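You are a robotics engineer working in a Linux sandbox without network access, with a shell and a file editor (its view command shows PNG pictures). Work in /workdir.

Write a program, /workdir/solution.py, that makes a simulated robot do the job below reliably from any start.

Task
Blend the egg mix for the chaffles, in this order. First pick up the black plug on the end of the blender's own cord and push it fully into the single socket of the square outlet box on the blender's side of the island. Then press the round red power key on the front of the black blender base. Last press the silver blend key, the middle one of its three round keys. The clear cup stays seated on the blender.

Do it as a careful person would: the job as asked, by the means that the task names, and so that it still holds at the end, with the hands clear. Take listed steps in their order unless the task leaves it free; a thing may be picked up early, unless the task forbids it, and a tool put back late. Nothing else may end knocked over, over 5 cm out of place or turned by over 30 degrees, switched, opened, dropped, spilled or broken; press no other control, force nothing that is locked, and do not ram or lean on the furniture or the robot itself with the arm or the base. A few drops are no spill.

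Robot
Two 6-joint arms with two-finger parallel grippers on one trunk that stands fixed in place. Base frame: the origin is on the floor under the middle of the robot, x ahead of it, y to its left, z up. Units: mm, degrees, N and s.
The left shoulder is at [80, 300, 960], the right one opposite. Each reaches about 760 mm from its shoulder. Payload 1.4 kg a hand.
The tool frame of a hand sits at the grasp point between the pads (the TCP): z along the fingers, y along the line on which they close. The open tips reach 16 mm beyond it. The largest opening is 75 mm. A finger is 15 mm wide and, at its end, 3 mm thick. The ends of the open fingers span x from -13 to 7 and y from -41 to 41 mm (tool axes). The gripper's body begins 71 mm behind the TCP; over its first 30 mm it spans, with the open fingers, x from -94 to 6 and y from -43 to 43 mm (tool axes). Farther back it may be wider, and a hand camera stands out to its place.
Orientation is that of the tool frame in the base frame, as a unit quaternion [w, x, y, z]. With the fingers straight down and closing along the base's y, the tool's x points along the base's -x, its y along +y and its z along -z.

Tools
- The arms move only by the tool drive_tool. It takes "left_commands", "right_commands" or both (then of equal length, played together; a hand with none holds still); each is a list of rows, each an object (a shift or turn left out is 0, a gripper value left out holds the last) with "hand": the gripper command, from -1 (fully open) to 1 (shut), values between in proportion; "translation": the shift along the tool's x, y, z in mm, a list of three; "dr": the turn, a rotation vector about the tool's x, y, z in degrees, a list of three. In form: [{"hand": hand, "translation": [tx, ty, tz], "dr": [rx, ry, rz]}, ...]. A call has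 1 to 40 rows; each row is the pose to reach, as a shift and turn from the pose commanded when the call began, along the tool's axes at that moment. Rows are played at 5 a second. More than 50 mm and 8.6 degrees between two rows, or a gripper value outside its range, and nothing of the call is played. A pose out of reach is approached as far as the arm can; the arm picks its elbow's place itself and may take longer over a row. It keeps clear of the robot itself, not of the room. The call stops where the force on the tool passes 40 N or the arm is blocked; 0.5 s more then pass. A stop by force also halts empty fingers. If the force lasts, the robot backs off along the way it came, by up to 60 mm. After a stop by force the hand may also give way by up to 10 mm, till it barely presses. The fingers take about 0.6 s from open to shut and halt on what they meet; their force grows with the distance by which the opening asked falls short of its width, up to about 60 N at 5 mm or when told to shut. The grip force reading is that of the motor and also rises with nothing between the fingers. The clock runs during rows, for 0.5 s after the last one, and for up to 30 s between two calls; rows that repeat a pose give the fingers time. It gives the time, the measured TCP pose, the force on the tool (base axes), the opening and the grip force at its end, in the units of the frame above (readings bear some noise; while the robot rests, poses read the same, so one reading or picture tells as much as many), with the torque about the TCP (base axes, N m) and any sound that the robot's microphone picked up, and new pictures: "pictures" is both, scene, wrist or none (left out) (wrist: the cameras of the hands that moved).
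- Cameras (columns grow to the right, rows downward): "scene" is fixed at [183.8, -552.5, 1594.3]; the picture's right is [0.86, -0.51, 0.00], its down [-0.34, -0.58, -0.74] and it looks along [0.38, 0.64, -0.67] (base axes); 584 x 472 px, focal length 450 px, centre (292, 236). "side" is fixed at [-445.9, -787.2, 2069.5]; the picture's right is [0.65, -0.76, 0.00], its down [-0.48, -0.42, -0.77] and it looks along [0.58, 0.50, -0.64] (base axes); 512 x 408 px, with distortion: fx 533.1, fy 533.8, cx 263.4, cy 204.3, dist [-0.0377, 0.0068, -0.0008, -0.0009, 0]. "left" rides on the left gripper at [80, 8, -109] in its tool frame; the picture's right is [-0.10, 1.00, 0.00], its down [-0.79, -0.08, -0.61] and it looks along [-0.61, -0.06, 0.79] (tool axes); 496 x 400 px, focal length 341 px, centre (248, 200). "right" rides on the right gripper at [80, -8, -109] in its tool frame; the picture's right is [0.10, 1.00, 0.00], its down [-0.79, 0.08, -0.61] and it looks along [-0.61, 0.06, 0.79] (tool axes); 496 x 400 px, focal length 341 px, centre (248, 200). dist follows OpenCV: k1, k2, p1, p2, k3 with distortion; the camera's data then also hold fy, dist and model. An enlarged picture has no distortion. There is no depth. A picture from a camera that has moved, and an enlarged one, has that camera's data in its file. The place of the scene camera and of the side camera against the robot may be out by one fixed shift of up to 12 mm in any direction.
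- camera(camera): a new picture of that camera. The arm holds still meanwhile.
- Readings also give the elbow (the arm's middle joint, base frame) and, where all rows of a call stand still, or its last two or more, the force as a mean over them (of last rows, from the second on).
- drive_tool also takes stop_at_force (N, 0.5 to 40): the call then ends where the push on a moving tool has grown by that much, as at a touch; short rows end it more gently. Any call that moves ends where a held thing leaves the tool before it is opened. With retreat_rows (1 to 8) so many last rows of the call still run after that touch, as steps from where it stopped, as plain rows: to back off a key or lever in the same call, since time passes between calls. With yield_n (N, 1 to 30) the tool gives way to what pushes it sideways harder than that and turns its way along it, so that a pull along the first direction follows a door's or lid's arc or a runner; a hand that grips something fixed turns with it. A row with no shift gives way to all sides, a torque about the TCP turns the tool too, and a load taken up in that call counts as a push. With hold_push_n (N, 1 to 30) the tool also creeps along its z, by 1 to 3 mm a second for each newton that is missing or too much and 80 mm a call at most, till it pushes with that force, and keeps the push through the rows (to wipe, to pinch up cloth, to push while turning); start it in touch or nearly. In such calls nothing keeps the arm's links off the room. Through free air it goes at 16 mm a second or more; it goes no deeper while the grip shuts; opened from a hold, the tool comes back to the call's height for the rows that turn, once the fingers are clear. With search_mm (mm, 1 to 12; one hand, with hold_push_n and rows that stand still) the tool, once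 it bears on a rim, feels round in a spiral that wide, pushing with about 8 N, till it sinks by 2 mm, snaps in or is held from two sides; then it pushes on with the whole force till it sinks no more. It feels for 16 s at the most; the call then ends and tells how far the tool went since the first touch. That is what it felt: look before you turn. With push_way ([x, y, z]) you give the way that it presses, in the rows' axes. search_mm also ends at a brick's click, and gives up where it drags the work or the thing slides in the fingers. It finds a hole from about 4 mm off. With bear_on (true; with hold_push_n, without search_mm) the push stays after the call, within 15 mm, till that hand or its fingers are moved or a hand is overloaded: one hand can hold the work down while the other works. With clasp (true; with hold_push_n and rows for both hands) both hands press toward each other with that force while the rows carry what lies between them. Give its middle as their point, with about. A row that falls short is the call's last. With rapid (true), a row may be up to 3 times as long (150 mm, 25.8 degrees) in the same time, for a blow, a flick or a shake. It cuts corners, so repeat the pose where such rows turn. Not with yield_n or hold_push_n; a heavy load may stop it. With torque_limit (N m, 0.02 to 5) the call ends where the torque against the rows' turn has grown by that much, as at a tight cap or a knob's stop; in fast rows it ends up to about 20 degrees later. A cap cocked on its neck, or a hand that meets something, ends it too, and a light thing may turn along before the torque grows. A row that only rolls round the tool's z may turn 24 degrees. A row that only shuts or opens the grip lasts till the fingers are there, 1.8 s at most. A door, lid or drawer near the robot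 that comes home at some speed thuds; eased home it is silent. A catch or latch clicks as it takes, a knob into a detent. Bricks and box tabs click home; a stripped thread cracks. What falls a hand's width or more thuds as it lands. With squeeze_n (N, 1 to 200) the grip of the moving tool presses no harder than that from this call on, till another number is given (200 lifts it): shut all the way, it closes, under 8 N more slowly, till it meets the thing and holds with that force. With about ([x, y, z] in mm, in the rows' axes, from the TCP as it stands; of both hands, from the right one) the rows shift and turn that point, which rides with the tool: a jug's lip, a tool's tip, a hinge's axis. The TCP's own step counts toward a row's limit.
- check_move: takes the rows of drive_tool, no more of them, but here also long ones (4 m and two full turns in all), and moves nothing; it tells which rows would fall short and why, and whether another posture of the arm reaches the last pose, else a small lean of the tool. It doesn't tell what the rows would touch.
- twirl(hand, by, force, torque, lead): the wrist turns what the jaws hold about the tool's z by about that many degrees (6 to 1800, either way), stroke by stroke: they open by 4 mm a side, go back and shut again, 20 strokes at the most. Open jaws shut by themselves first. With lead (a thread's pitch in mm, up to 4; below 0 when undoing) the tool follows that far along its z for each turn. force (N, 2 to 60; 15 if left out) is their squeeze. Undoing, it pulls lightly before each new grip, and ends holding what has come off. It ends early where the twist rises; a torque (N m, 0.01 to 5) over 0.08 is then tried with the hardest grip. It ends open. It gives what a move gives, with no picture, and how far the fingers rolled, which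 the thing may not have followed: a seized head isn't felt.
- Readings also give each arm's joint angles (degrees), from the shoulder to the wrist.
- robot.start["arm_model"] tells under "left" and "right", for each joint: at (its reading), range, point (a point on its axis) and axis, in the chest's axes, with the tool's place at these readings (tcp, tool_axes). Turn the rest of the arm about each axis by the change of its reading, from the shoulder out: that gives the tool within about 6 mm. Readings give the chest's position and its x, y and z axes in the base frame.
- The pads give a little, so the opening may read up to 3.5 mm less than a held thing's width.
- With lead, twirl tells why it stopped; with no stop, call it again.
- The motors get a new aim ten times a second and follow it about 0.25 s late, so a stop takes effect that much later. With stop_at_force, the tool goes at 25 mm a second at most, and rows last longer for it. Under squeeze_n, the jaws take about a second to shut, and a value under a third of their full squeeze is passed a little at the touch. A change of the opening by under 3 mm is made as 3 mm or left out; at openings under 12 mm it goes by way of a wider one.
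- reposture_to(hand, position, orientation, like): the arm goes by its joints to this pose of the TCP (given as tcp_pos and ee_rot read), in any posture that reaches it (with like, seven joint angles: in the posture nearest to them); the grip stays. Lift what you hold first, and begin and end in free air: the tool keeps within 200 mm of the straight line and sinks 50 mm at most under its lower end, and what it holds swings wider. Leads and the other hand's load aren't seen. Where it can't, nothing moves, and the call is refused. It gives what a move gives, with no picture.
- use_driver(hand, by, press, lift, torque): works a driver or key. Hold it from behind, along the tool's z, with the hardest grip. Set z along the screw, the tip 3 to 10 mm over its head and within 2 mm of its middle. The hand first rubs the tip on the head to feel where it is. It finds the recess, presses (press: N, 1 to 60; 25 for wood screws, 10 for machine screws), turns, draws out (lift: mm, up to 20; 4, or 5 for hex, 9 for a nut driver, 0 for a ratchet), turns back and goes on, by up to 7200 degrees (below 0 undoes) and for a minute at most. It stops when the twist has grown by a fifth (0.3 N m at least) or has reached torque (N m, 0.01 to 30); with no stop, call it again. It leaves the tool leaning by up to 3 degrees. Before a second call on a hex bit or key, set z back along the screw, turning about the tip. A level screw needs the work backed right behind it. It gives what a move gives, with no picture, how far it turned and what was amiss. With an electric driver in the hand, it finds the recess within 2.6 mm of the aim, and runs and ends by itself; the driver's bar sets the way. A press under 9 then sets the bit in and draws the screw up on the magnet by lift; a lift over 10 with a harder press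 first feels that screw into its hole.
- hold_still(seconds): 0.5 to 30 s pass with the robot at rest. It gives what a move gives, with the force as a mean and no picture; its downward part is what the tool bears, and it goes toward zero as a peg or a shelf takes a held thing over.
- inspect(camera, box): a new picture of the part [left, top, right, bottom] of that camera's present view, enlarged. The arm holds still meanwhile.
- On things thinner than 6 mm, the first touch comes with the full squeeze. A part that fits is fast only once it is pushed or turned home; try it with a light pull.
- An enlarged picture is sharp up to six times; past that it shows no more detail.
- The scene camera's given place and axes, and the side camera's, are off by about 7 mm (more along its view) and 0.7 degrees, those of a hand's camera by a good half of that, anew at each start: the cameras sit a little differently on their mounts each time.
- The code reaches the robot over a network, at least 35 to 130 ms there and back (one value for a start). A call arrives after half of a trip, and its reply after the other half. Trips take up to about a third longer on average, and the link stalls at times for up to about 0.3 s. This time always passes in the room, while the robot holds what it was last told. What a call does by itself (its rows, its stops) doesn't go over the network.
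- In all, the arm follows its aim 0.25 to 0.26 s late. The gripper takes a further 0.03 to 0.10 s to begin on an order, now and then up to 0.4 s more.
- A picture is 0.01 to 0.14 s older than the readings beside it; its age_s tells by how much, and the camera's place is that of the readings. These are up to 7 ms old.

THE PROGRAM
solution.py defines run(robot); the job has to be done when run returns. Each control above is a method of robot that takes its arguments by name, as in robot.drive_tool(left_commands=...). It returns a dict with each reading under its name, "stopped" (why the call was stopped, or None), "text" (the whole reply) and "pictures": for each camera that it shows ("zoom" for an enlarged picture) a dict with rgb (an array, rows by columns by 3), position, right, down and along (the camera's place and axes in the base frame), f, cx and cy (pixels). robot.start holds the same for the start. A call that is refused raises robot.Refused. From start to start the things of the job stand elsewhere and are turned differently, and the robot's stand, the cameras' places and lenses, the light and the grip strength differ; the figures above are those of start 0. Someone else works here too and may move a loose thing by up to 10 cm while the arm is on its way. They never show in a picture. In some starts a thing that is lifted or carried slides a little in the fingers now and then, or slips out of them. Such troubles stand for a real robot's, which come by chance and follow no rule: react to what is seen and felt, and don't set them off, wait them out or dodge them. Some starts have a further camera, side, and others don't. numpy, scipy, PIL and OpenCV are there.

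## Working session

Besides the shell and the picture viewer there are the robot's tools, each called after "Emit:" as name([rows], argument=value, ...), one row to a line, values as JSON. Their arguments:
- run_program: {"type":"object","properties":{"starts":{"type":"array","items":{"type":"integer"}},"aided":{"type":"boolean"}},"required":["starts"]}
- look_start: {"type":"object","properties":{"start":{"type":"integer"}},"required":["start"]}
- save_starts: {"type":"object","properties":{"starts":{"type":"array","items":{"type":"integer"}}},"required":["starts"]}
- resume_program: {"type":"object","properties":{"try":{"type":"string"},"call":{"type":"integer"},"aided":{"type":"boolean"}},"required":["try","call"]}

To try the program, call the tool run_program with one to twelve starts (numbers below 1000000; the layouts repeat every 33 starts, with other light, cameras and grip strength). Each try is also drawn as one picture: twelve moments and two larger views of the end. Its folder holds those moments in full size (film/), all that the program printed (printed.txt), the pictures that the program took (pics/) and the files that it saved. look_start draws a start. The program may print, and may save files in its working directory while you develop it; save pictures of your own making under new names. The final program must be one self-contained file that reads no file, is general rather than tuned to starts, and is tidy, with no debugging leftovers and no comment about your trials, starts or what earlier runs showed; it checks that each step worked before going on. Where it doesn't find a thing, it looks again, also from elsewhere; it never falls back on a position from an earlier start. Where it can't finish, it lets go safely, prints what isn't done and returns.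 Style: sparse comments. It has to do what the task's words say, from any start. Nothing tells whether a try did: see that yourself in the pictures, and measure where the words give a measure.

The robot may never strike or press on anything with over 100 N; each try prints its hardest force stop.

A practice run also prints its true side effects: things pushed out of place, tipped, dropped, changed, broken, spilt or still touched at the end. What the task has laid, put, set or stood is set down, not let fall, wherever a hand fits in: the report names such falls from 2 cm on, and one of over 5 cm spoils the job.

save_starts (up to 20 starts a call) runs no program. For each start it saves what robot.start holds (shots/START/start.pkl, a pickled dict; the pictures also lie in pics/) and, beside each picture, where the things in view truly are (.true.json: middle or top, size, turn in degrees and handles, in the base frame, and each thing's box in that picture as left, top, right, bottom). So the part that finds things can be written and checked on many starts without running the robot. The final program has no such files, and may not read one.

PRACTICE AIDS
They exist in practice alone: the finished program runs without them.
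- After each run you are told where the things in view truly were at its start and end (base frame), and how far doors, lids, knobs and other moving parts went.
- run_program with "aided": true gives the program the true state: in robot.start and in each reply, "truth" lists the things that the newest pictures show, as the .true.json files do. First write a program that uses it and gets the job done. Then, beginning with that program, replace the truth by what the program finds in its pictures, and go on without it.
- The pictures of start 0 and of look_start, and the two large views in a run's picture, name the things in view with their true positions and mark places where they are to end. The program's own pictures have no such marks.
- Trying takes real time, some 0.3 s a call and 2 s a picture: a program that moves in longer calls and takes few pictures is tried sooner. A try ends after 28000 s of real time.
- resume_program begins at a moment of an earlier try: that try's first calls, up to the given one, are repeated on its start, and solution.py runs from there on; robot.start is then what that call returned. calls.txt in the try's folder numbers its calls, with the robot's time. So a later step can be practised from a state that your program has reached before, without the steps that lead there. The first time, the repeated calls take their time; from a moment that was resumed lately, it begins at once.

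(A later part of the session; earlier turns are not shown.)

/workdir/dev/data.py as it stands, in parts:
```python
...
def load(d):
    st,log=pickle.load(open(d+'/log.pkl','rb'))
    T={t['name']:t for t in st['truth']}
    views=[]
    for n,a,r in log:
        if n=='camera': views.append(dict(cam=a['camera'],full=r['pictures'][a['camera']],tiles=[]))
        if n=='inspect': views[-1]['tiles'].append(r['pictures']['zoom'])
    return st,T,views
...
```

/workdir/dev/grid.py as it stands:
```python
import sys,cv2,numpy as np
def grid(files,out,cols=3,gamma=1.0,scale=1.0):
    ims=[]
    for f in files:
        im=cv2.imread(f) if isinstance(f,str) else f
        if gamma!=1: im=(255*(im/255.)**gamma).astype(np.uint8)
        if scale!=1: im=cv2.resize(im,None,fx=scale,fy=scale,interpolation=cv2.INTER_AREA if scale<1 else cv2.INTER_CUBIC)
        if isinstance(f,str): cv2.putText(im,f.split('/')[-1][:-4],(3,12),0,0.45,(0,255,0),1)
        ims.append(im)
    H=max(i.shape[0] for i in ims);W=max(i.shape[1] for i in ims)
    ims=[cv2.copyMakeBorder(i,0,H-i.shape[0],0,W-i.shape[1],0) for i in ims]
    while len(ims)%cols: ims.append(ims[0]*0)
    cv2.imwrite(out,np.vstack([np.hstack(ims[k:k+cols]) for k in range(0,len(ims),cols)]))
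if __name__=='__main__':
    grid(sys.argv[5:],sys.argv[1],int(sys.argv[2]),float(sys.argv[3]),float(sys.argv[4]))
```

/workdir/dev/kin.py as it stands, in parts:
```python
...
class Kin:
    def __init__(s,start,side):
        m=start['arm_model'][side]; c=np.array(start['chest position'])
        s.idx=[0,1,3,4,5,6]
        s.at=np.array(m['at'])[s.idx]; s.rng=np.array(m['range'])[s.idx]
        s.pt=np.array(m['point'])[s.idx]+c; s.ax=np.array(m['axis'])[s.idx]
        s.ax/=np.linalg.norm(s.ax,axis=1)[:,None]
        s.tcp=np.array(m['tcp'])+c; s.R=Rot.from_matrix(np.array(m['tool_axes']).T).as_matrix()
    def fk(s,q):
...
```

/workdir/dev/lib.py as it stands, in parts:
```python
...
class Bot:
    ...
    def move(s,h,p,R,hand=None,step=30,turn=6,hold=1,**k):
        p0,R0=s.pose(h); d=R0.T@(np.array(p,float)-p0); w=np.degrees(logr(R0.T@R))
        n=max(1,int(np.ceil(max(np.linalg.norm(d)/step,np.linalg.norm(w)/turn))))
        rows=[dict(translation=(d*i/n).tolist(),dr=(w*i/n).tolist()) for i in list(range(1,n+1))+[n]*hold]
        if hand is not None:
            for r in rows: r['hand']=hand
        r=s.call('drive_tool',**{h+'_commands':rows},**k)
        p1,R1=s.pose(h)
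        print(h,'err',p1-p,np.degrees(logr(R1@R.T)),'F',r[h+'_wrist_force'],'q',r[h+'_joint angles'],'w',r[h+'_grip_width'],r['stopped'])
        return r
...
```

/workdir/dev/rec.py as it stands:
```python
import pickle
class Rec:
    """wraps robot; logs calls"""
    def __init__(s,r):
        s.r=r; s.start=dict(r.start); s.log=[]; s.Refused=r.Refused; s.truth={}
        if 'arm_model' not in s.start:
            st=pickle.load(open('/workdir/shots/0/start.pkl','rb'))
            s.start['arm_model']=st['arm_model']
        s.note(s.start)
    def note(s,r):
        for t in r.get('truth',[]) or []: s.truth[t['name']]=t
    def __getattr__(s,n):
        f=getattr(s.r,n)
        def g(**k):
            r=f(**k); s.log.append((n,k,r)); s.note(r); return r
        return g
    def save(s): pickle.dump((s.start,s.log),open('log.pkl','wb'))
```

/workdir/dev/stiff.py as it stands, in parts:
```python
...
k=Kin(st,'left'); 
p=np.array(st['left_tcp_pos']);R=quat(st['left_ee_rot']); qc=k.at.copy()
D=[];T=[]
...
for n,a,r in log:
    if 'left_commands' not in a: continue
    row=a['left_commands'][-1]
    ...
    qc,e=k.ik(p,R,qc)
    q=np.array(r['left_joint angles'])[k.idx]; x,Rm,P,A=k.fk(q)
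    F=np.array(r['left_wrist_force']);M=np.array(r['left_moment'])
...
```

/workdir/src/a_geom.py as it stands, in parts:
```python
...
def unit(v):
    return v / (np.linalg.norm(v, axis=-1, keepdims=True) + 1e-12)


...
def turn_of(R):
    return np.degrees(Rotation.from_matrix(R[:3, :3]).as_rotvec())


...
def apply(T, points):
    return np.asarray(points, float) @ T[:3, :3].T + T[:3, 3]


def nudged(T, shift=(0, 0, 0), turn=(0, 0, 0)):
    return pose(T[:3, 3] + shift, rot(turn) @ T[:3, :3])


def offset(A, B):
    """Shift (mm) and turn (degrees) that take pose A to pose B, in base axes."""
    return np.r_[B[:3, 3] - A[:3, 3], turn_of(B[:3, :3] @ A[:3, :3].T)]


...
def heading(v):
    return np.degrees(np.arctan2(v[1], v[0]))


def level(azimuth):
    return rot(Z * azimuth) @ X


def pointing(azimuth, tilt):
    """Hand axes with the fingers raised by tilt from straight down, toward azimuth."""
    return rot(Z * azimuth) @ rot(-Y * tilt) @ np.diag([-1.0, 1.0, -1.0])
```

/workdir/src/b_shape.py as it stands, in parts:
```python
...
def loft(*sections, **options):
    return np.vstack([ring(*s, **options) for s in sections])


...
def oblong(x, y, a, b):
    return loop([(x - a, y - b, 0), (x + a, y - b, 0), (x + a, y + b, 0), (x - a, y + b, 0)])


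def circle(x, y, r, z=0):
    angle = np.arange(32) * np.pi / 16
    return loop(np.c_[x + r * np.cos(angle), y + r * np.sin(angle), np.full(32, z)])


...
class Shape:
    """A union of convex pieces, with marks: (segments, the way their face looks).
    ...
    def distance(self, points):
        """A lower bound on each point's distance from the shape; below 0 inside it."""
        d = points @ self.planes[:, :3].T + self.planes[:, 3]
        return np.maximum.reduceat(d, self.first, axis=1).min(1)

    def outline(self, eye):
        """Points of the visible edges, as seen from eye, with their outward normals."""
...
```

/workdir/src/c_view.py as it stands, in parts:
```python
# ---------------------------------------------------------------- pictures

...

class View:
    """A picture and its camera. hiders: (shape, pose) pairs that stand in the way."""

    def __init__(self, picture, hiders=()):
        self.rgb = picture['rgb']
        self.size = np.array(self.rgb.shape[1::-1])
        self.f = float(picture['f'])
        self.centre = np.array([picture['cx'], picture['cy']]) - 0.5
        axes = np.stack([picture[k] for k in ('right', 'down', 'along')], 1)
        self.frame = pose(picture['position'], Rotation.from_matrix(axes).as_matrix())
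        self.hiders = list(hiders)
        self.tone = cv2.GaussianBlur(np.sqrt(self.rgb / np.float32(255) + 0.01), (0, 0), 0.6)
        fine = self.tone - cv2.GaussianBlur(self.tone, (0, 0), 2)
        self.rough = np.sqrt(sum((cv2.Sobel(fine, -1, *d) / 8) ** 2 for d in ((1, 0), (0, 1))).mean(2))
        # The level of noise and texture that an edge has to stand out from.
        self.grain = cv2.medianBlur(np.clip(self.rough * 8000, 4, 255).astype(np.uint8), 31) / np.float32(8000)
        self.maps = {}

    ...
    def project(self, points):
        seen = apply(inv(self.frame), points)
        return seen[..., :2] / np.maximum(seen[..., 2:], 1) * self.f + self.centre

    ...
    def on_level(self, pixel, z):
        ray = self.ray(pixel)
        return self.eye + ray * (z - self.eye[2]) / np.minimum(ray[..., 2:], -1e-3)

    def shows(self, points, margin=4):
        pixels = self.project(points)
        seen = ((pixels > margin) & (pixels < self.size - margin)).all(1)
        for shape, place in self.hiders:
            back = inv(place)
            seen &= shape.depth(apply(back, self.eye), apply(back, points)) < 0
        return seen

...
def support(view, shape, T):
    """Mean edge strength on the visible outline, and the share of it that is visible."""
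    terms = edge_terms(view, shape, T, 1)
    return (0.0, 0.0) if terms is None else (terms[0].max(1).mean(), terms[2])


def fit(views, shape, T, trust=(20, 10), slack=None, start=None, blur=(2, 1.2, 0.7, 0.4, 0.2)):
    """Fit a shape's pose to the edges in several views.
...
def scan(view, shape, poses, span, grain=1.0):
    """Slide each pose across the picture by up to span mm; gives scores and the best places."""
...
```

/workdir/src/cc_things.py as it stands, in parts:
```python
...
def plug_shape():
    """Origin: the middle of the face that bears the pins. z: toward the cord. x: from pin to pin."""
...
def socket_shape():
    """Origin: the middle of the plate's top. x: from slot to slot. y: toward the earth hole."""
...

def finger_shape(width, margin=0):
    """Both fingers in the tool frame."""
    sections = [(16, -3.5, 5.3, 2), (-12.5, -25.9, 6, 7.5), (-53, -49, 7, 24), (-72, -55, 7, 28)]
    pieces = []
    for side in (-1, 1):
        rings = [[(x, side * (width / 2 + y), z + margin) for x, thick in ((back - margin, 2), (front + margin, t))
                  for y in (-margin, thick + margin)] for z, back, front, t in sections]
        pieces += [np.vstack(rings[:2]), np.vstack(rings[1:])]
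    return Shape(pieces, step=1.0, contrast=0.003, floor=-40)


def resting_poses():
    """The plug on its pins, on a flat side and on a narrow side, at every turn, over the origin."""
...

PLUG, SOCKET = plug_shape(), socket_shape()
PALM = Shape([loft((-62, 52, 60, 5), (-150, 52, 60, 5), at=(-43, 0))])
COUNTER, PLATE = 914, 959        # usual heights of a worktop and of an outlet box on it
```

```bash
cd /workdir; python - <<'E'
s=open('src/cc_things.py').read()
s=s.replace('''def finger_shape(''','''def panel_shape():
    """Origin: the face of the middle key. x: to the right. z: out of the panel."""
    keys = [loft((-4, 10.7, 10.7, 10.7), (0, 10.7, 10.7, 10.7), at=(x, 0), steps=7) for x in (-36, 0, 36)]
    marks = [oblong(0, 33.3, 21.8, 9.3), oblong(0, 18.3, 54.4, 45.4), oblong(0, 18.3, 53.6, 44.6)]
    return Shape(keys, [(np.vstack(marks) - Z * 4, Z)], 1.5, 0.004)


def finger_shape(''')
s=s.replace('''PLUG, SOCKET = plug_shape(), socket_shape()
PALM = Shape([loft((-62, 52, 60, 5), (-150, 52, 60, 5), at=(-43, 0))])
COUNTER, PLATE = 914, 959        # usual heights of a worktop and of an outlet box on it
''','''PLUG, SOCKET, PANEL = plug_shape(), socket_shape(), panel_shape()
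PALM = Shape([loft((-62, 52, 50, 5), (-150, 52, 50, 5), at=(-43, 0))])
BLENDER = Shape([loft((0, 93, 114, 20), (212, 76, 80, 20))])
WORKTOP = 914
PLATE_HEIGHT, KEY_HEIGHT = 45, 103        # above the worktop
PANEL_SLOPE = rot(X * 66.4)
BASE_BEHIND_KEYS = 94
''')
open('src/cc_things.py','w').write(s)

s=open('src/c_view.py').read()
s=s.replace('''    def __init__(self, picture, hiders=()):''','''    def __init__(self, picture, frame=None, hiders=()):''')
s=s.replace('''        axes = np.stack([picture[k] for k in ('right', 'down', 'along')], 1)
        self.frame = pose(picture['position'], Rotation.from_matrix(axes).as_matrix())
''','''        self.frame = frame_of(picture) if frame is None else frame
''')
s=s.replace('''class View:''','''def frame_of(picture):
    axes = np.stack([picture[k] for k in ('right', 'down', 'along')], 1)
    return pose(picture['position'], Rotation.from_matrix(axes).as_matrix())


class View:''')
s=s.rstrip()+'''


def quality(view, shape, T):
    """Edge support, marked down where much of the outline is out of sight."""
    strength, share = support(view, shape, T)
    return strength * min(1, 0.4 + share)


def locate(view, shape, poses, span, trust=(10, 4), tries=6, grain=1.0):
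    """The best fit near any of the poses, as (quality, pose)."""
    scores, places = scan(view, shape, poses, span, grain)
    found = [(0.0, poses[0])]
    for i in np.argsort(-scores)[:tries]:
        T = fit([view], shape, places[i], trust)[0]
        if gap(places[i], T)[1] < 3 * trust[1]:
            found.append((quality(view, shape, T), T))
    return max(found, key=lambda f: f[0])


def around(view, T, depths=(0,), turns=()):
    """A pose, moved along the line of sight and turned about each axis."""
    ray = unit(T[:3, 3] - view.eye)
    turns = [np.zeros(3)] + [axis * t for t in turns for axis in (X, Y, Z, -X, -Y, -Z)]
    return [nudged(T, ray * d, turn) for d in depths for turn in turns]


def blobs(strength, levels, smallest):
    """Outlines of the patches above each level."""
    for threshold in levels:
        mask = cv2.morphologyEx((strength > threshold).astype(np.uint8), cv2.MORPH_OPEN, np.ones((3, 3)))
        for contour in cv2.findContours(mask, cv2.RETR_EXTERNAL, cv2.CHAIN_APPROX_NONE)[0]:
            if cv2.contourArea(contour) > smallest:
                yield contour[:, 0].astype(np.float32)


def distinct(ranked, apart, count):
    """The best of (score, pose) pairs that lie apart from one another."""
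    kept = []
    for score, T in sorted(ranked, key=lambda r: -r[0]):
        if all(np.linalg.norm(T[:3, 3] - K[:3, 3]) > apart for _, K in kept):
            kept.append((score, T))
            if len(kept) == count:
                break
    return kept


def white_squares(view):
    """Poses of what may be the socket's plate."""
    found = []
    for contour in blobs(view.rgb.min(2), range(60, 250, 15), 150):
        flat = view.on_level(contour, WORKTOP + PLATE_HEIGHT)[:, :2].astype(np.float32)
        middle, (a, b), angle = cv2.minAreaRect(flat)
        filled = cv2.contourArea(flat) / (a * b + 1)
        if 62 < min(a, b) and max(a, b) < 135 and filled > 0.7:
            score = filled - abs(np.log(a / 90)) - abs(np.log(b / 90))
            found.append((score, pose([*middle, WORKTOP + PLATE_HEIGHT], rot(Z * angle))))
    return [T for _, T in distinct(found, 40, 3)]


def red_discs(view):
    """Places of what may be the power key."""
    r, g, b = np.moveaxis(cv2.blur(view.rgb.astype(np.float32), (3, 3)), 2, 0)
    found = []
    for contour in blobs((r - 1.8 * g + 0.8 * b) / (r + 30), (0.14, 0.18, 0.22, 0.27, 0.33), 40):
        middle, (a, b), _ = cv2.fitEllipse(contour)
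        filled = cv2.contourArea(contour) / (np.pi / 4 * a * b + 1)
        place = view.eye + view.ray(middle) * view.f * 21 / (max(a, b) + 1)
        if 0.9 < filled < 1.1 and min(a, b) > 0.5 * max(a, b) and abs(place[2] - WORKTOP - KEY_HEIGHT) < 70:
            found.append((min(a, b) / max(a, b) - 5 * abs(1 - filled), pose(place)))
    return [T[:3, 3] for _, T in distinct(found, 60, 3)]
'''
open('src/c_view.py','w').write(s)
E
cat > src/d_arm.py <<'E'
# -------------------------------------------------------------------- arms

JOINTS = [0, 1, 3, 4, 5, 6]
STIFFNESS = np.array([80, 80, 80, 10, 10, 10.0])     # N m per radian
OPEN, SHUT = -1.0, 1.0


class Failed(Exception):
    pass


def between(A, B, step, turn):
    d = offset(A, B)
    count = max(1, int(np.ceil(max(np.linalg.norm(d[:3]) / step, np.linalg.norm(d[3:]) / turn))))
    return [nudged(A, d[:3] * i / count, d[3:] * i / count) for i in range(1, count + 1)]


def opening(width):
    return 1 - width / 37.5


class Arm:
    """One arm and its camera. pose is the reading, corrected by what the camera has seen."""

    def __init__(self, robot, side):
        self.robot, self.side = robot, side
        model, chest = robot.start['arm_model'][side], np.array(robot.start['chest position'])
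        self.rest, self.range, self.points, self.axes = (
            np.array(model[k], float)[JOINTS] for k in ('at', 'range', 'point', 'axis'))
        self.points, self.axes = self.points + chest, unit(self.axes)
        self.home = pose(model['tcp'] + chest, Rotation.from_matrix(np.transpose(model['tool_axes'])).as_matrix())
        self.bias = np.eye(4)
        self.read(robot.start)
        self.aim = self.reading
        picture = robot.start['pictures'][side]
        self.size = np.array(picture['rgb'].shape[1::-1])
        self.f = picture['f']
        self.mount = self.given_mount = inv(self.reading) @ frame_of(picture)
        self.calibrated = self.calibrate(View(picture))

    @property
    def pose(self):
        return self.reading @ self.bias

    def read(self, reply):
        w, *xyz = reply[self.side + '_ee_rot']
        self.reading = pose(reply[self.side + '_tcp_pos'], Rotation.from_quat([*xyz, w]).as_matrix())
        self.joints = np.array(reply[self.side + '_joint angles'])[JOINTS]
        self.width = reply[self.side + '_grip_width']

    def calibrate(self, view):
        """Find how the camera sits on its mount from the fingers that it shows."""
        fingers = finger_shape(self.width)
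        score, hand = locate(view, fingers, around(view, self.pose, (-12, -6, 0, 6, 12)), 12, (4, 0.1), 3)
        if score > 0.7:
            self.mount = inv(hand) @ view.frame
        dbg('calib', self.side, score, offset(self.pose, hand))  #DBG
        return score > 0.7

    def correct(self, seen, true, sigma):
        """Correct the reading so that a thing seen at one pose comes to lie at its true one."""
        J = np.eye(6)
        J[:3, 3:] = np.radians(np.cross(np.eye(3), seen[:3, 3] - self.pose[:3, 3])).T
        usual = np.array([3, 3, 6, 3, 3, 3.0])
        A = np.vstack([J / np.array(sigma)[:, None], np.diag(1 / usual)])
        d = np.linalg.lstsq(A, np.r_[offset(seen, true) / sigma, np.zeros(6)], rcond=None)[0]
        change = nudged(self.pose, d[:3], d[3:]) @ inv(self.pose)
        self.bias = inv(self.reading) @ change @ self.pose
        return change

    def forward(self, joints):
        """The tool's pose and its Jacobian (mm and degrees per degree)."""
        T, points, axes = np.eye(4), [], []
        for point, axis, angle in zip(self.points, self.axes, joints - self.rest):
            points.append(apply(T, point))
            axes.append(T[:3, :3] @ axis)
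            R = rot(axis * angle)
            T = T @ pose(point - R @ point, R)
        T = T @ self.home @ self.bias
        return T, np.vstack([np.radians(np.cross(axes, T[:3, 3] - points)).T, np.transpose(axes)])

    def solve(self, goal):
        """Joint angles for a pose, and by how many degrees they keep off their limits."""
        joints, scale = self.joints, np.repeat([1, 3.5], 3)
        low, high = (self.range + [[0, 0], [0, 0], [14, 0], [4, -4], [4, -4], [0, 0]]).T
        for _ in range(25):
            T, J = self.forward(joints)
            error, J = offset(T, goal) * scale, J * scale[:, None]
            if np.linalg.norm(error) < 0.05:
                return joints, np.minimum(joints - low, high - joints).min()
            step = J.T @ np.linalg.solve(J @ J.T + 0.01 * np.eye(6), error)
            joints = np.clip(joints + step * min(1, 25 / abs(step).max()), *self.range.T)
        return joints, -100

    def reaches(self, goal, margin=0):
        return self.solve(goal)[1] > margin

    def play(self, poses, grip=None, **options):
        """Drive through commanded poses."""
        for first in range(0, len(poses), 40):
            aims = [T @ inv(self.bias) for T in poses[first:first + 40]]
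            rows = [dict(translation=T[:3, 3].tolist(), dr=turn_of(T).tolist()) for T in inv(self.aim) @ aims]
            if grip is not None:
                rows[0]['hand'] = grip
            reply = self.robot.drive_tool(**{self.side + '_commands': rows}, **options)
            self.read(reply)
            self.aim = self.reading if reply['stopped'] or gap(self.reading, aims[-1])[0] > 30 else aims[-1]
            if reply['stopped']:
                dbg('STOP', self.side, reply['stopped'])  #DBG
                break
        return reply

    def move(self, *goals, step=35, turn=7, **options):
        """Go by the poses, making up for the way the hand now lags behind its command."""
        lag, here, poses = offset(self.pose, self.aim @ self.bias), self.pose, []
        for goal in goals:
            poses += between(here, goal, step, turn)
            here = goal
        return self.play([nudged(T, lag[:3], lag[3:]) for T in poses + [here]], **options)

    def settle(self, goal, within=2.0, **options):
        for _ in range(3):
            self.move(goal, **options)
            if gap(self.pose, goal)[0] < within:
                break

    def grip(self, command, rows=3, **options):
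        return self.play([self.aim @ self.bias] * rows, command, **options)

    def pushing(self, T, force, at):
        """The pose to command so that the soft arm stands at T while the point `at` pushes with force."""
        joints = self.solve(T)[0]
        here, J = self.forward(joints)
        torque = (np.degrees(J[:3]).T @ force + J[3:].T @ np.cross(at - T[:3, 3], force)) / 1000
        return self.forward(joints + np.degrees(torque / STIFFNESS))[0]

    def hiders(self, margin=1.0):
        return [(finger_shape(self.width, margin), self.pose), (PALM, self.pose)]

    def view(self, picture):
        self.reading = frame_of(picture) @ inv(self.given_mount)
        return View(picture, self.pose @ self.mount, self.hiders())

    def look(self, box=None):
        if box is None:
            return self.view(self.robot.camera(camera=self.side)['pictures'][self.side])
        return self.view(self.robot.inspect(camera=self.side, box=[int(round(n)) for n in box])['pictures']['zoom'])

    def zoom(self, at, size):
        """An enlarged picture about a place, size mm high."""
        x, y, z = apply(inv(self.pose @ self.mount), at)
        z = max(z, 30)
        half = np.clip(size * self.f / z / self.size[1], 1 / 6, 1) * self.size / 2
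        middle = np.clip(np.array([x, y]) * self.f / z + self.size / 2, half, self.size - half)
        return self.look(np.r_[middle - half, middle + half])

    def lookout(self, at, azimuth, dip, distance):
        """The pose that shows a place clear above the fingertips."""
        eye = at - rot(Z * azimuth) @ rot(Y * dip) @ X * distance
        R = pointing(azimuth, 72 - dip)
        return pose(eye - R @ self.mount[:3, 3], R)
E
cat > src/e_find.py <<'E'
# ----------------------------------------------------------------- finding

def find_socket(arm):
    """Look for the socket from where the hand stands; its level top also corrects the hand's pose."""
    for guess in white_squares(arm.look()):
        view = arm.zoom(guess[:3, 3], 150)
        turns = [nudged(guess, turn=Z * (quarter + t)) for quarter in range(0, 360, 90) for t in (-5, 0, 5)]
        poses = [P for T in turns for P in around(view, T, (-25, -12, 0, 12, 25))]
        score, seen = locate(view, SOCKET, poses, 16, tries=8)
        seen = max((fit([view], SOCKET, seen @ pose(R=rot(Z * t)), (3, 2), blur=(0.7, 0.4, 0.2))[0] for t in range(0, 360, 90)),
                   key=lambda T: quality(view, SOCKET, T))
        dbg('socket', score, quality(view, SOCKET, seen), seen[:3, 3], turn_of(seen))  #DBG
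        if quality(view, SOCKET, seen) > 0.55:
            return set_level(arm, seen, np.eye(3), PLATE_HEIGHT, 0.5)


def find_panel(arm):
    """Look for the three keys from where the hand stands."""
    for place in red_discs(arm.look()):
        facing = heading(place - (arm.pose @ arm.mount)[:3, 3]) - 90
        view = arm.zoom(place + level(facing) * 30 + Z * 15, 150)
        turns = [pose(place, rot(Z * (facing + t)) @ PANEL_SLOPE) @ pose(X * 36) for t in range(-60, 61, 10)]
        poses = [P for T in turns for P in around(view, T, range(-45, 46, 15))]
        score, seen = locate(view, PANEL, poses, 12, (15, 5), tries=8)
        dbg('panel', score, seen[:3, 3], turn_of(seen @ pose(R=PANEL_SLOPE.T)))  #DBG
        if score > 0.6:
            return set_level(arm, seen, PANEL_SLOPE, KEY_HEIGHT, 1.5)


def set_level(arm, seen, slope, height, doubt):
    """Correct the hand's pose by a thing that stands on the worktop, and give that thing's pose."""
    def ideal(T):
        return pose([*T[:2, 3], WORKTOP + height], rot(Z * heading(T[:3, 0])) @ slope)

    return ideal(arm.correct(seen, ideal(seen), [1e3, 1e3, 3, doubt, doubt, 1e3]) @ seen)


def plug_guesses(view, middle, blender):
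    """The likeliest resting poses of the plug near a place on the worktop."""
    resting, ranked = np.array(resting_poses()), []
    pitch = 36 * view.f / np.linalg.norm(middle - view.eye)
    for pixel in itertools.product(*(np.arange(pitch / 2, n, pitch) for n in view.size)):
        place = view.on_level(pixel, WORKTOP + 25)
        if np.linalg.norm(place - middle) < 260 and BLENDER.distance(apply(inv(blender), [place]))[0] > -15:
            poses = resting.copy()
            poses[:, :3, 3] += place - Z * 25
            ranked += sorted(zip(*scan(view, PLUG, poses, 19)), key=lambda r: -r[0])[:3]
    found = []
    for score, T in sorted(ranked, key=lambda r: -r[0])[:14]:
        T = fit([view], PLUG, T, (15, 8))[0]
        found.append((quality(view, PLUG, T), T, score))
    return found
E
cat > dev/core.py <<'E'
import glob as _g, time as _t
_t0=_t.time()
def dbg(*a):
    import numpy as np
    print(*[round(float(x),2) if isinstance(x,(float,np.floating)) else x for x in a],file=DBGF,flush=True)
import sys; DBGF=sys.stdout
for _f in sorted(_g.glob('/workdir/src/*.py')): exec(compile(open(_f).read(),_f,'exec'))
np.set_printoptions(precision=1,suppress=True,linewidth=200)
import json,pickle
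def pic(f):
    p=json.load(open(f[:-3]+'json')); p={k:np.array(v) for k,v in p.items()}; p['rgb']=cv2.imread(f)[:,:,::-1].copy(); return p
def draw(v,items,k=1,gamma=.7,crop=None):
    im=(255*(v.rgb[:,:,::-1]/255.)**gamma).astype(np.uint8)
    if k!=1: im=cv2.resize(im,None,fx=k,fy=k,interpolation=cv2.INTER_CUBIC if k>1 else cv2.INTER_AREA)
    im=np.ascontiguousarray(im)
    for (sh,T),c in zip(items,[(0,255,0),(0,0,255),(255,255,0),(255,0,255),(0,255,255)]*9):
        P=apply(T,sh.outline(apply(inv(T),v.eye))[0]); s=v.shows(P) if not any(sh is h[0] for h in v.hiders) else np.ones(len(P),bool)
        for u in (v.project(P[s])+.5)*k-.5: cv2.circle(im,(int(round(u[0])),int(round(u[1]))),0 if k<2 else 1,c,-1)
    if crop:
        sh,T=items[0]; u=(v.project(apply(T,sh.middle))+.5)*k
        im=cv2.getRectSubPix(im,crop,(float(round(u[0]))+.5,float(round(u[1]))+.5))
    return im
def slim(v): return dict(rgb=v.rgb,f=v.f,cx=v.centre[0]+.5,cy=v.centre[1]+.5,frame=v.frame,hand=v.hiders[0][1] if v.hiders else None)
def fat(p,w=75): return View(p,p['frame'],[(finger_shape(w,1),p['hand']),(PALM,p['hand'])] if p['hand'] is not None else [])
E
cat > solution.py <<'E'
import sys; sys.path.insert(0,'/workdir/dev')
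import core
from core import *
from rec import Rec
def run(robot):
    core.DBGF=open('dbg.txt','w')
    r=Rec(robot); L,R=Arm(r,'left'),Arm(r,'right'); T=dict(r.truth)
    for a in (L,R): a.move(pose([min(a.pose[0,3]-20,350),a.pose[1,3],1085],pointing(0,25)),step=45)
    G=L.lookout(np.array([600,310,959.]),0,42,340); dbg(G[:3,3],L.solve(G)); L.move(G); S=find_socket(L)
    G=R.lookout(np.array([640,-110,1016.]),32,22,360); dbg(G[:3,3],R.solve(G)); R.move(G); K=find_panel(R)
    T.update(r.truth)
    dbg('S',S[:3,3]-T['socket']['centre'],heading(S[:3,0]),'K',K[:3,3]-T['blend key']['handles'][0],heading(K[:3,0]))
    B=pose([*(K[:2,3]+level(heading(K[:3,0])+90)[:2]*BASE_BEHIND_KEYS),WORKTOP],rot(Z*heading(K[:3,0])))
    mid=apply(B,[-150,0,25]); dbg('B',B[:3,3]-T['blender base']['centre'],mid)
    V=[]
    for a,az,dip,d in((R,45,32,380),(L,-20,42,330),(L,-55,30,340)):
        G=a.lookout(mid,az,dip,d); dbg(G[:3,3],a.solve(G))
        a.move(G)
        V.append([slim(a.look(b)) for b in([0,0,283,228],[213,0,496,228])]+[slim(a.zoom(np.array(T['blender plug']['centre']),120))])
    pickle.dump(dict(V=V,T=T,S=S,K=K,B=B,mid=mid),open('data.pkl','wb'))
E
```

```text
(no output)
```

Emit:
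run_program(starts=[0,13,15,27], aided=true)

```text
start 0: the program ran to its end; ended at 17 s after 20 calls; force stops 0; side effects: none; picture: runs/013_start0/film.png
truly, at the start (base frame, mm): blender plug middle [582.0, 13.0, 947.0], turned -12.0 degrees; socket middle [589.0, 243.0, 948.0], turned 135.0 degrees; power key middle [620.0, -157.0, 1016.0], slid to -0.0 (shut 0.0, open 2.0); blend key middle [647.0, -181.0, 1016.0], slid to -0.0 (shut 0.0, open 2.0); blender cord middle [589.0, 67.0, 933.0]; pulse key middle [674.0, -204.0, 1016.0], slid to -0.0 (shut 0.0, open 2.0); measuring jug middle [712.0, 316.0, 986.0], turned 135.0 degrees; blender base middle [704.0, -109.0, 1020.0], turned 139.0 degrees; blender lid middle [721.0, -96.0, 1107.0], turned 139.0 degrees
truly, at the end (base frame, mm): blender plug middle [582.0, 13.0, 947.0], turned -12.0 degrees; socket middle [589.0, 243.0, 948.0], turned 135.0 degrees; power key middle [620.0, -157.0, 1016.0], slid to -0.0 (shut 0.0, open 2.0); blend key middle [647.0, -181.0, 1016.0], slid to -0.0 (shut 0.0, open 2.0); blender cord middle [589.0, 67.0, 933.0]; pulse key middle [674.0, -204.0, 1016.0], slid to -0.0 (shut 0.0, open 2.0); blender lid middle [721.0, -96.0, 1107.0], turned 139.0 degrees; blender base middle [704.0, -109.0, 1020.0], turned 139.0 degrees; blender cup middle [721.0, -96.0, 1195.0], turned 139.0 degrees; measuring jug middle [712.0, 316.0, 986.0], turned 135.0 degrees
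truly, parts that move: power key slides from 0 (shut) to 2 (open) mm: -0 at the start, -0 to -0 on the way, -0 at the end; blend key slides from 0 (shut) to 2 (open) mm: -0 at the start, -0 to -0 on the way, -0 at the end; pulse key slides from 0 (shut) to 2 (open) mm: -0 at the start, -0 to -0 on the way, -0 at the end

start 13: the program ran to its end; ended at 18 s after 20 calls; force stops 0; side effects: none; picture: runs/013_start13/film.png
truly, at the start (base frame, mm): blender plug middle [669.0, 80.0, 947.0], turned -31.0 degrees; socket middle [660.0, 313.0, 948.0], turned 135.0 degrees; power key middle [691.0, -86.0, 1016.0], slid to -0.0 (shut 0.0, open 2.0); blend key middle [718.0, -110.0, 1016.0], slid to -0.0 (shut 0.0, open 2.0); blender cord middle [685.0, 137.0, 936.0]; pulse key middle [745.0, -134.0, 1016.0], slid to -0.0 (shut 0.0, open 2.0); measuring jug middle [783.0, 387.0, 986.0], turned 135.0 degrees
truly, at the end (base frame, mm): blender plug middle [669.0, 80.0, 947.0], turned -31.0 degrees; socket middle [660.0, 313.0, 948.0], turned 135.0 degrees; power key middle [691.0, -86.0, 1016.0], slid to -0.0 (shut 0.0, open 2.0); blend key middle [718.0, -110.0, 1016.0], slid to -0.0 (shut 0.0, open 2.0); blender cord middle [685.0, 137.0, 936.0]; pulse key middle [745.0, -134.0, 1016.0], slid to -0.0 (shut 0.0, open 2.0); blender lid middle [792.0, -25.0, 1107.0], turned 139.0 degrees; blender base middle [775.0, -38.0, 1020.0], turned 139.0 degrees; blender cup middle [792.0, -25.0, 1195.0], turned 139.0 degrees; measuring jug middle [783.0, 387.0, 986.0], turned 135.0 degrees
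truly, parts that move: power key slides from 0 (shut) to 2 (open) mm: -0 at the start, -0 to -0 on the way, -0 at the end; blend key slides from 0 (shut) to 2 (open) mm: -0 at the start, -0 to -0 on the way, -0 at the end; pulse key slides from 0 (shut) to 2 (open) mm: -0 at the start, -0 to -0 on the way, -0 at the end

start 15: the program ran to its end; ended at 16 s after 20 calls; force stops 0; side effects: none; picture: runs/013_start15/film.png
truly, at the start (base frame, mm): blender plug middle [600.0, 139.0, 929.0], turned 33.0 degrees; socket middle [624.0, 349.0, 948.0], turned 135.0 degrees; power key middle [655.0, -51.0, 1016.0], slid to -0.0 (shut 0.0, open 2.0); blend key middle [682.0, -75.0, 1016.0], slid to -0.0 (shut 0.0, open 2.0); blender cord middle [669.0, 151.0, 928.0]; measuring jug middle [747.0, 422.0, 986.0], turned 135.0 degrees; pulse key middle [710.0, -98.0, 1016.0], slid to -0.0 (shut 0.0, open 2.0)
truly, at the end (base frame, mm): blender plug middle [600.0, 139.0, 929.0], turned 33.0 degrees; socket middle [624.0, 349.0, 948.0], turned 135.0 degrees; power key middle [655.0, -51.0, 1016.0], slid to -0.0 (shut 0.0, open 2.0); blend key middle [682.0, -75.0, 1016.0], slid to -0.0 (shut 0.0, open 2.0); blender cord middle [669.0, 151.0, 928.0]; pulse key middle [710.0, -98.0, 1016.0], slid to -0.0 (shut 0.0, open 2.0); blender lid middle [756.0, 10.0, 1107.0], turned 139.0 degrees; blender cup middle [756.0, 10.0, 1195.0], turned 139.0 degrees; blender base middle [740.0, -3.0, 1020.0], turned 139.0 degrees; measuring jug middle [747.0, 422.0, 986.0], turned 135.0 degrees
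truly, parts that move: power key slides from 0 (shut) to 2 (open) mm: -0 at the start, -0 to -0 on the way, -0 at the end; blend key slides from 0 (shut) to 2 (open) mm: -0 at the start, -0 to -0 on the way, -0 at the end; pulse key slides from 0 (shut) to 2 (open) mm: -0 at the start, -0 to -0 on the way, -0 at the end

start 27: the program ran to its end; ended at 17 s after 20 calls; force stops 0; side effects: none; picture: runs/013_start27/film.png
truly, at the start (base frame, mm): blender plug middle [481.0, 32.0, 947.0], turned 96.0 degrees; socket middle [554.0, 349.0, 948.0], turned 135.0 degrees; power key middle [585.0, -51.0, 1016.0], slid to -0.0 (shut 0.0, open 2.0); blend key middle [612.0, -75.0, 1016.0], slid to -0.0 (shut 0.0, open 2.0); blender cord middle [552.0, 109.0, 938.0]; pulse key middle [639.0, -98.0, 1016.0], slid to -0.0 (shut 0.0, open 2.0); measuring jug middle [677.0, 422.0, 986.0], turned 135.0 degrees; blender base middle [669.0, -3.0, 1020.0], turned 139.0 degrees
truly, at the end (base frame, mm): blender plug middle [481.0, 32.0, 947.0], turned 96.0 degrees; socket middle [554.0, 349.0, 948.0], turned 135.0 degrees; power key middle [585.0, -51.0, 1016.0], slid to -0.0 (shut 0.0, open 2.0); blend key middle [612.0, -75.0, 1016.0], slid to -0.0 (shut 0.0, open 2.0); blender cord middle [552.0, 109.0, 938.0]; pulse key middle [639.0, -98.0, 1016.0], slid to -0.0 (shut 0.0, open 2.0); blender lid middle [686.0, 10.0, 1107.0], turned 139.0 degrees; blender cup middle [686.0, 10.0, 1195.0], turned 139.0 degrees; blender base middle [669.0, -3.0, 1020.0], turned 139.0 degrees; measuring jug middle [677.0, 422.0, 986.0], turned 135.0 degrees
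truly, parts that move: power key slides from 0 (shut) to 2 (open) mm: -0 at the start, -0 to -0 on the way, -0 at the end; blend key slides from 0 (shut) to 2 (open) mm: -0 at the start, -0 to -0 on the way, -0 at the end; pulse key slides from 0 (shut) to 2 (open) mm: -0 at the start, -0 to -0 on the way, -0 at the end
```

```bash
cd /workdir; tail -n 20 runs/013_*/dbg.txt; python - <<'E'
import sys; sys.path.insert(0,'dev')
from core import *
from grid import grid
ims=[]
for n in (0,13,15,27):
    d=pickle.load(open(f'runs/013_start{n}/data.pkl','rb'))
    for V in d['V']: ims+=[draw(fat(p),[],k=.42) for p in V]
grid(ims,'view/a.png',9)
E
```

```text
==> runs/013_start0/dbg.txt <==
calib left 0.94 [-1.6  1.4 -2.6  0.   0.1 -0. ]
calib right 0.96 [-0.4  0.6 -3.6  0.   0.1 -0. ]
[ 471.1  303.2 1128.7] (array([-0.5, 25.9, 38.1, 86. , 89.8, -0.4]), np.float64(-2.0021897171414906))
socket 0.86 0.86 [591.3 244.3 959. ] [ -0.8  -0.3 -42.8]
[ 469.9 -206.2 1139.7] (array([  7.2,   5.6,  72.8,  54.3,  71.3, -16.5]), np.float64(29.719330772189103))
panel 0.95 [ 655.2 -182.9 1037.7] [ -2.   -4.7 -41. ]
S [ 2.3  3.7 11. ] -42.76 K [1.4 5.2 0. ] -40.97
B [   5.     2.2 -106. ] [595.8  -8.5 939. ]
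[ 456.9 -135.1 1105.3] (array([ 19.4,  12.3,  67.3,  60.3,  75.7, -22.7]), np.float64(23.70305679511113))
[ 479.3   26.7 1102. ] (array([34.1, 52.6,  2. , 88. , 96.3, 12.6]), -100)
[ 497.6  119.8 1078.2] (array([ 16.2,  25.7,  56.3,  63.4,  64.6, -30.6]), np.float64(20.635885873870286))

==> runs/013_start13/dbg.txt <==
calib left 0.93 [-4.8 -0.2 -5.8 -0.   0.1  0. ]
calib right 0.94 [-1.6 -1.4 -4.   0.1  0.1 -0.1]
[ 471.   300.8 1125.8] (array([-0.1, 24.7, 40.8, 84.4, 89.9, -0.1]), np.float64(-0.4431610714550942))
socket 0.96 0.96 [663.1 312.3 964.3] [  0.2  -1.  -45.1]
[ 470.4 -207.8 1137.1] (array([  6.9,   5.4,  73.8,  53.6,  71.1, -16.8]), np.float64(30.355455930568688))
panel 0.72 [ 675.1 -131.4 1020.8] [  3.5   5.2 -29.5]
S [ 0.2 -0.2 11. ] -45.14 K [-36.2 -27.7   0. ] -29.55
B [ -48.8  -20.  -106. ] [595.7  16.  939. ]
[ 457.4 -112.5 1102.8] (array([ 19.8,  19.3,  57.8,  66.6,  71.2, -16.5]), np.float64(17.403635388784664))
[ 478.3   48.9 1099.1] (array([32.1, 51.4,  2.6, 88. , 96.1, 10.5]), -100)
[ 495.8  142.5 1075.3] (array([ 13.1,  22.3,  61.8,  61.3,  62.8, -33.2]), np.float64(22.692046366619685))

==> runs/013_start15/dbg.txt <==
calib left 0.95 [-0.7 -0.7 -1.1  0.1  0.1 -0. ]
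calib right 0.97 [ 3.5  1.5 -1.  -0.1  0.1  0. ]
[ 471.   300.7 1130.6] (array([-0.2, 26.5, 36.7, 86.9, 89.9, -0.1]), np.float64(-2.8960171471753))
socket 0.97 0.97 [637.4 344.6 974.4] [  0.5  -3.5 -45.6]
[ 470.  -205.  1143.9] (array([  7.5,   6.2,  71.2,  55.4,  71.5, -16.4]), np.float64(28.6469529653629))
panel 0.97 [671.  -76.6 989.3] [ -1.3   5.9 -42.5]
S [ 3.6 -2.  11. ] -45.61 K [ 4.7 -0.7  0. ] -42.45
B [   9.2   -4.4 -106. ] [638.5  93.9 939. ]
[ 500.   -31.2 1109.3] (array([ 28.8,  53. ,   2. ,  88. ,  78.8, -11.2]), -100)
[ 521.1  126.8 1103.9] (array([20.3, 34.5, 35.4, 75.3, 89.5,  0.7]), -100)
[ 538.1  221.1 1080. ] (array([  0.6,  34.8,  40.4,  74.8,  54.2, -44.3]), np.float64(9.159833683112907))

==> runs/013_start27/dbg.txt <==
calib left 0.96 [-1.5  1.6 -1.1 -0.   0.1  0. ]
calib right 0.97 [ 2.7 -0.7  2.5  0.1  0.1 -0.1]
[ 471.1  304.  1130.4] (array([-0.6, 26.4, 36.8, 86.8, 89.7, -0.5]), np.float64(-2.7989476906756323))
socket 0.98 0.98 [553.2 349.  956.6] [  0.5   0.7 -45.2]
[ 468.4 -209.1 1144.7] (array([  6.7,   5.8,  71.4,  55.7,  70.9, -16.9]), np.float64(28.294799424365642))
panel 0.98 [ 612.   -75.6 1020.9] [ -3.7  -1.5 -39.1]
S [ 0.6 -2.  11. ] -45.23 K [0.  5.8 0. ] -39.1
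B [   0.3    5.7 -106. ] [552.9  97.3 939. ]
[ 413.9  -31.9 1110.8] (array([36.7, 18.5, 57. , 65.1, 86.4, -8.4]), np.float64(18.85916581052902))
[ 436.7  133.2 1103.7] (array([24.6, 20.7, 53.2, 76.7, 92.9,  3.7]), np.float64(7.33350860542933))
[ 455.2  226.4 1079.9] (array([  1.9,  11.9,  73.7,  65.8,  58.4, -45. ]), np.float64(18.166122472468942))
```

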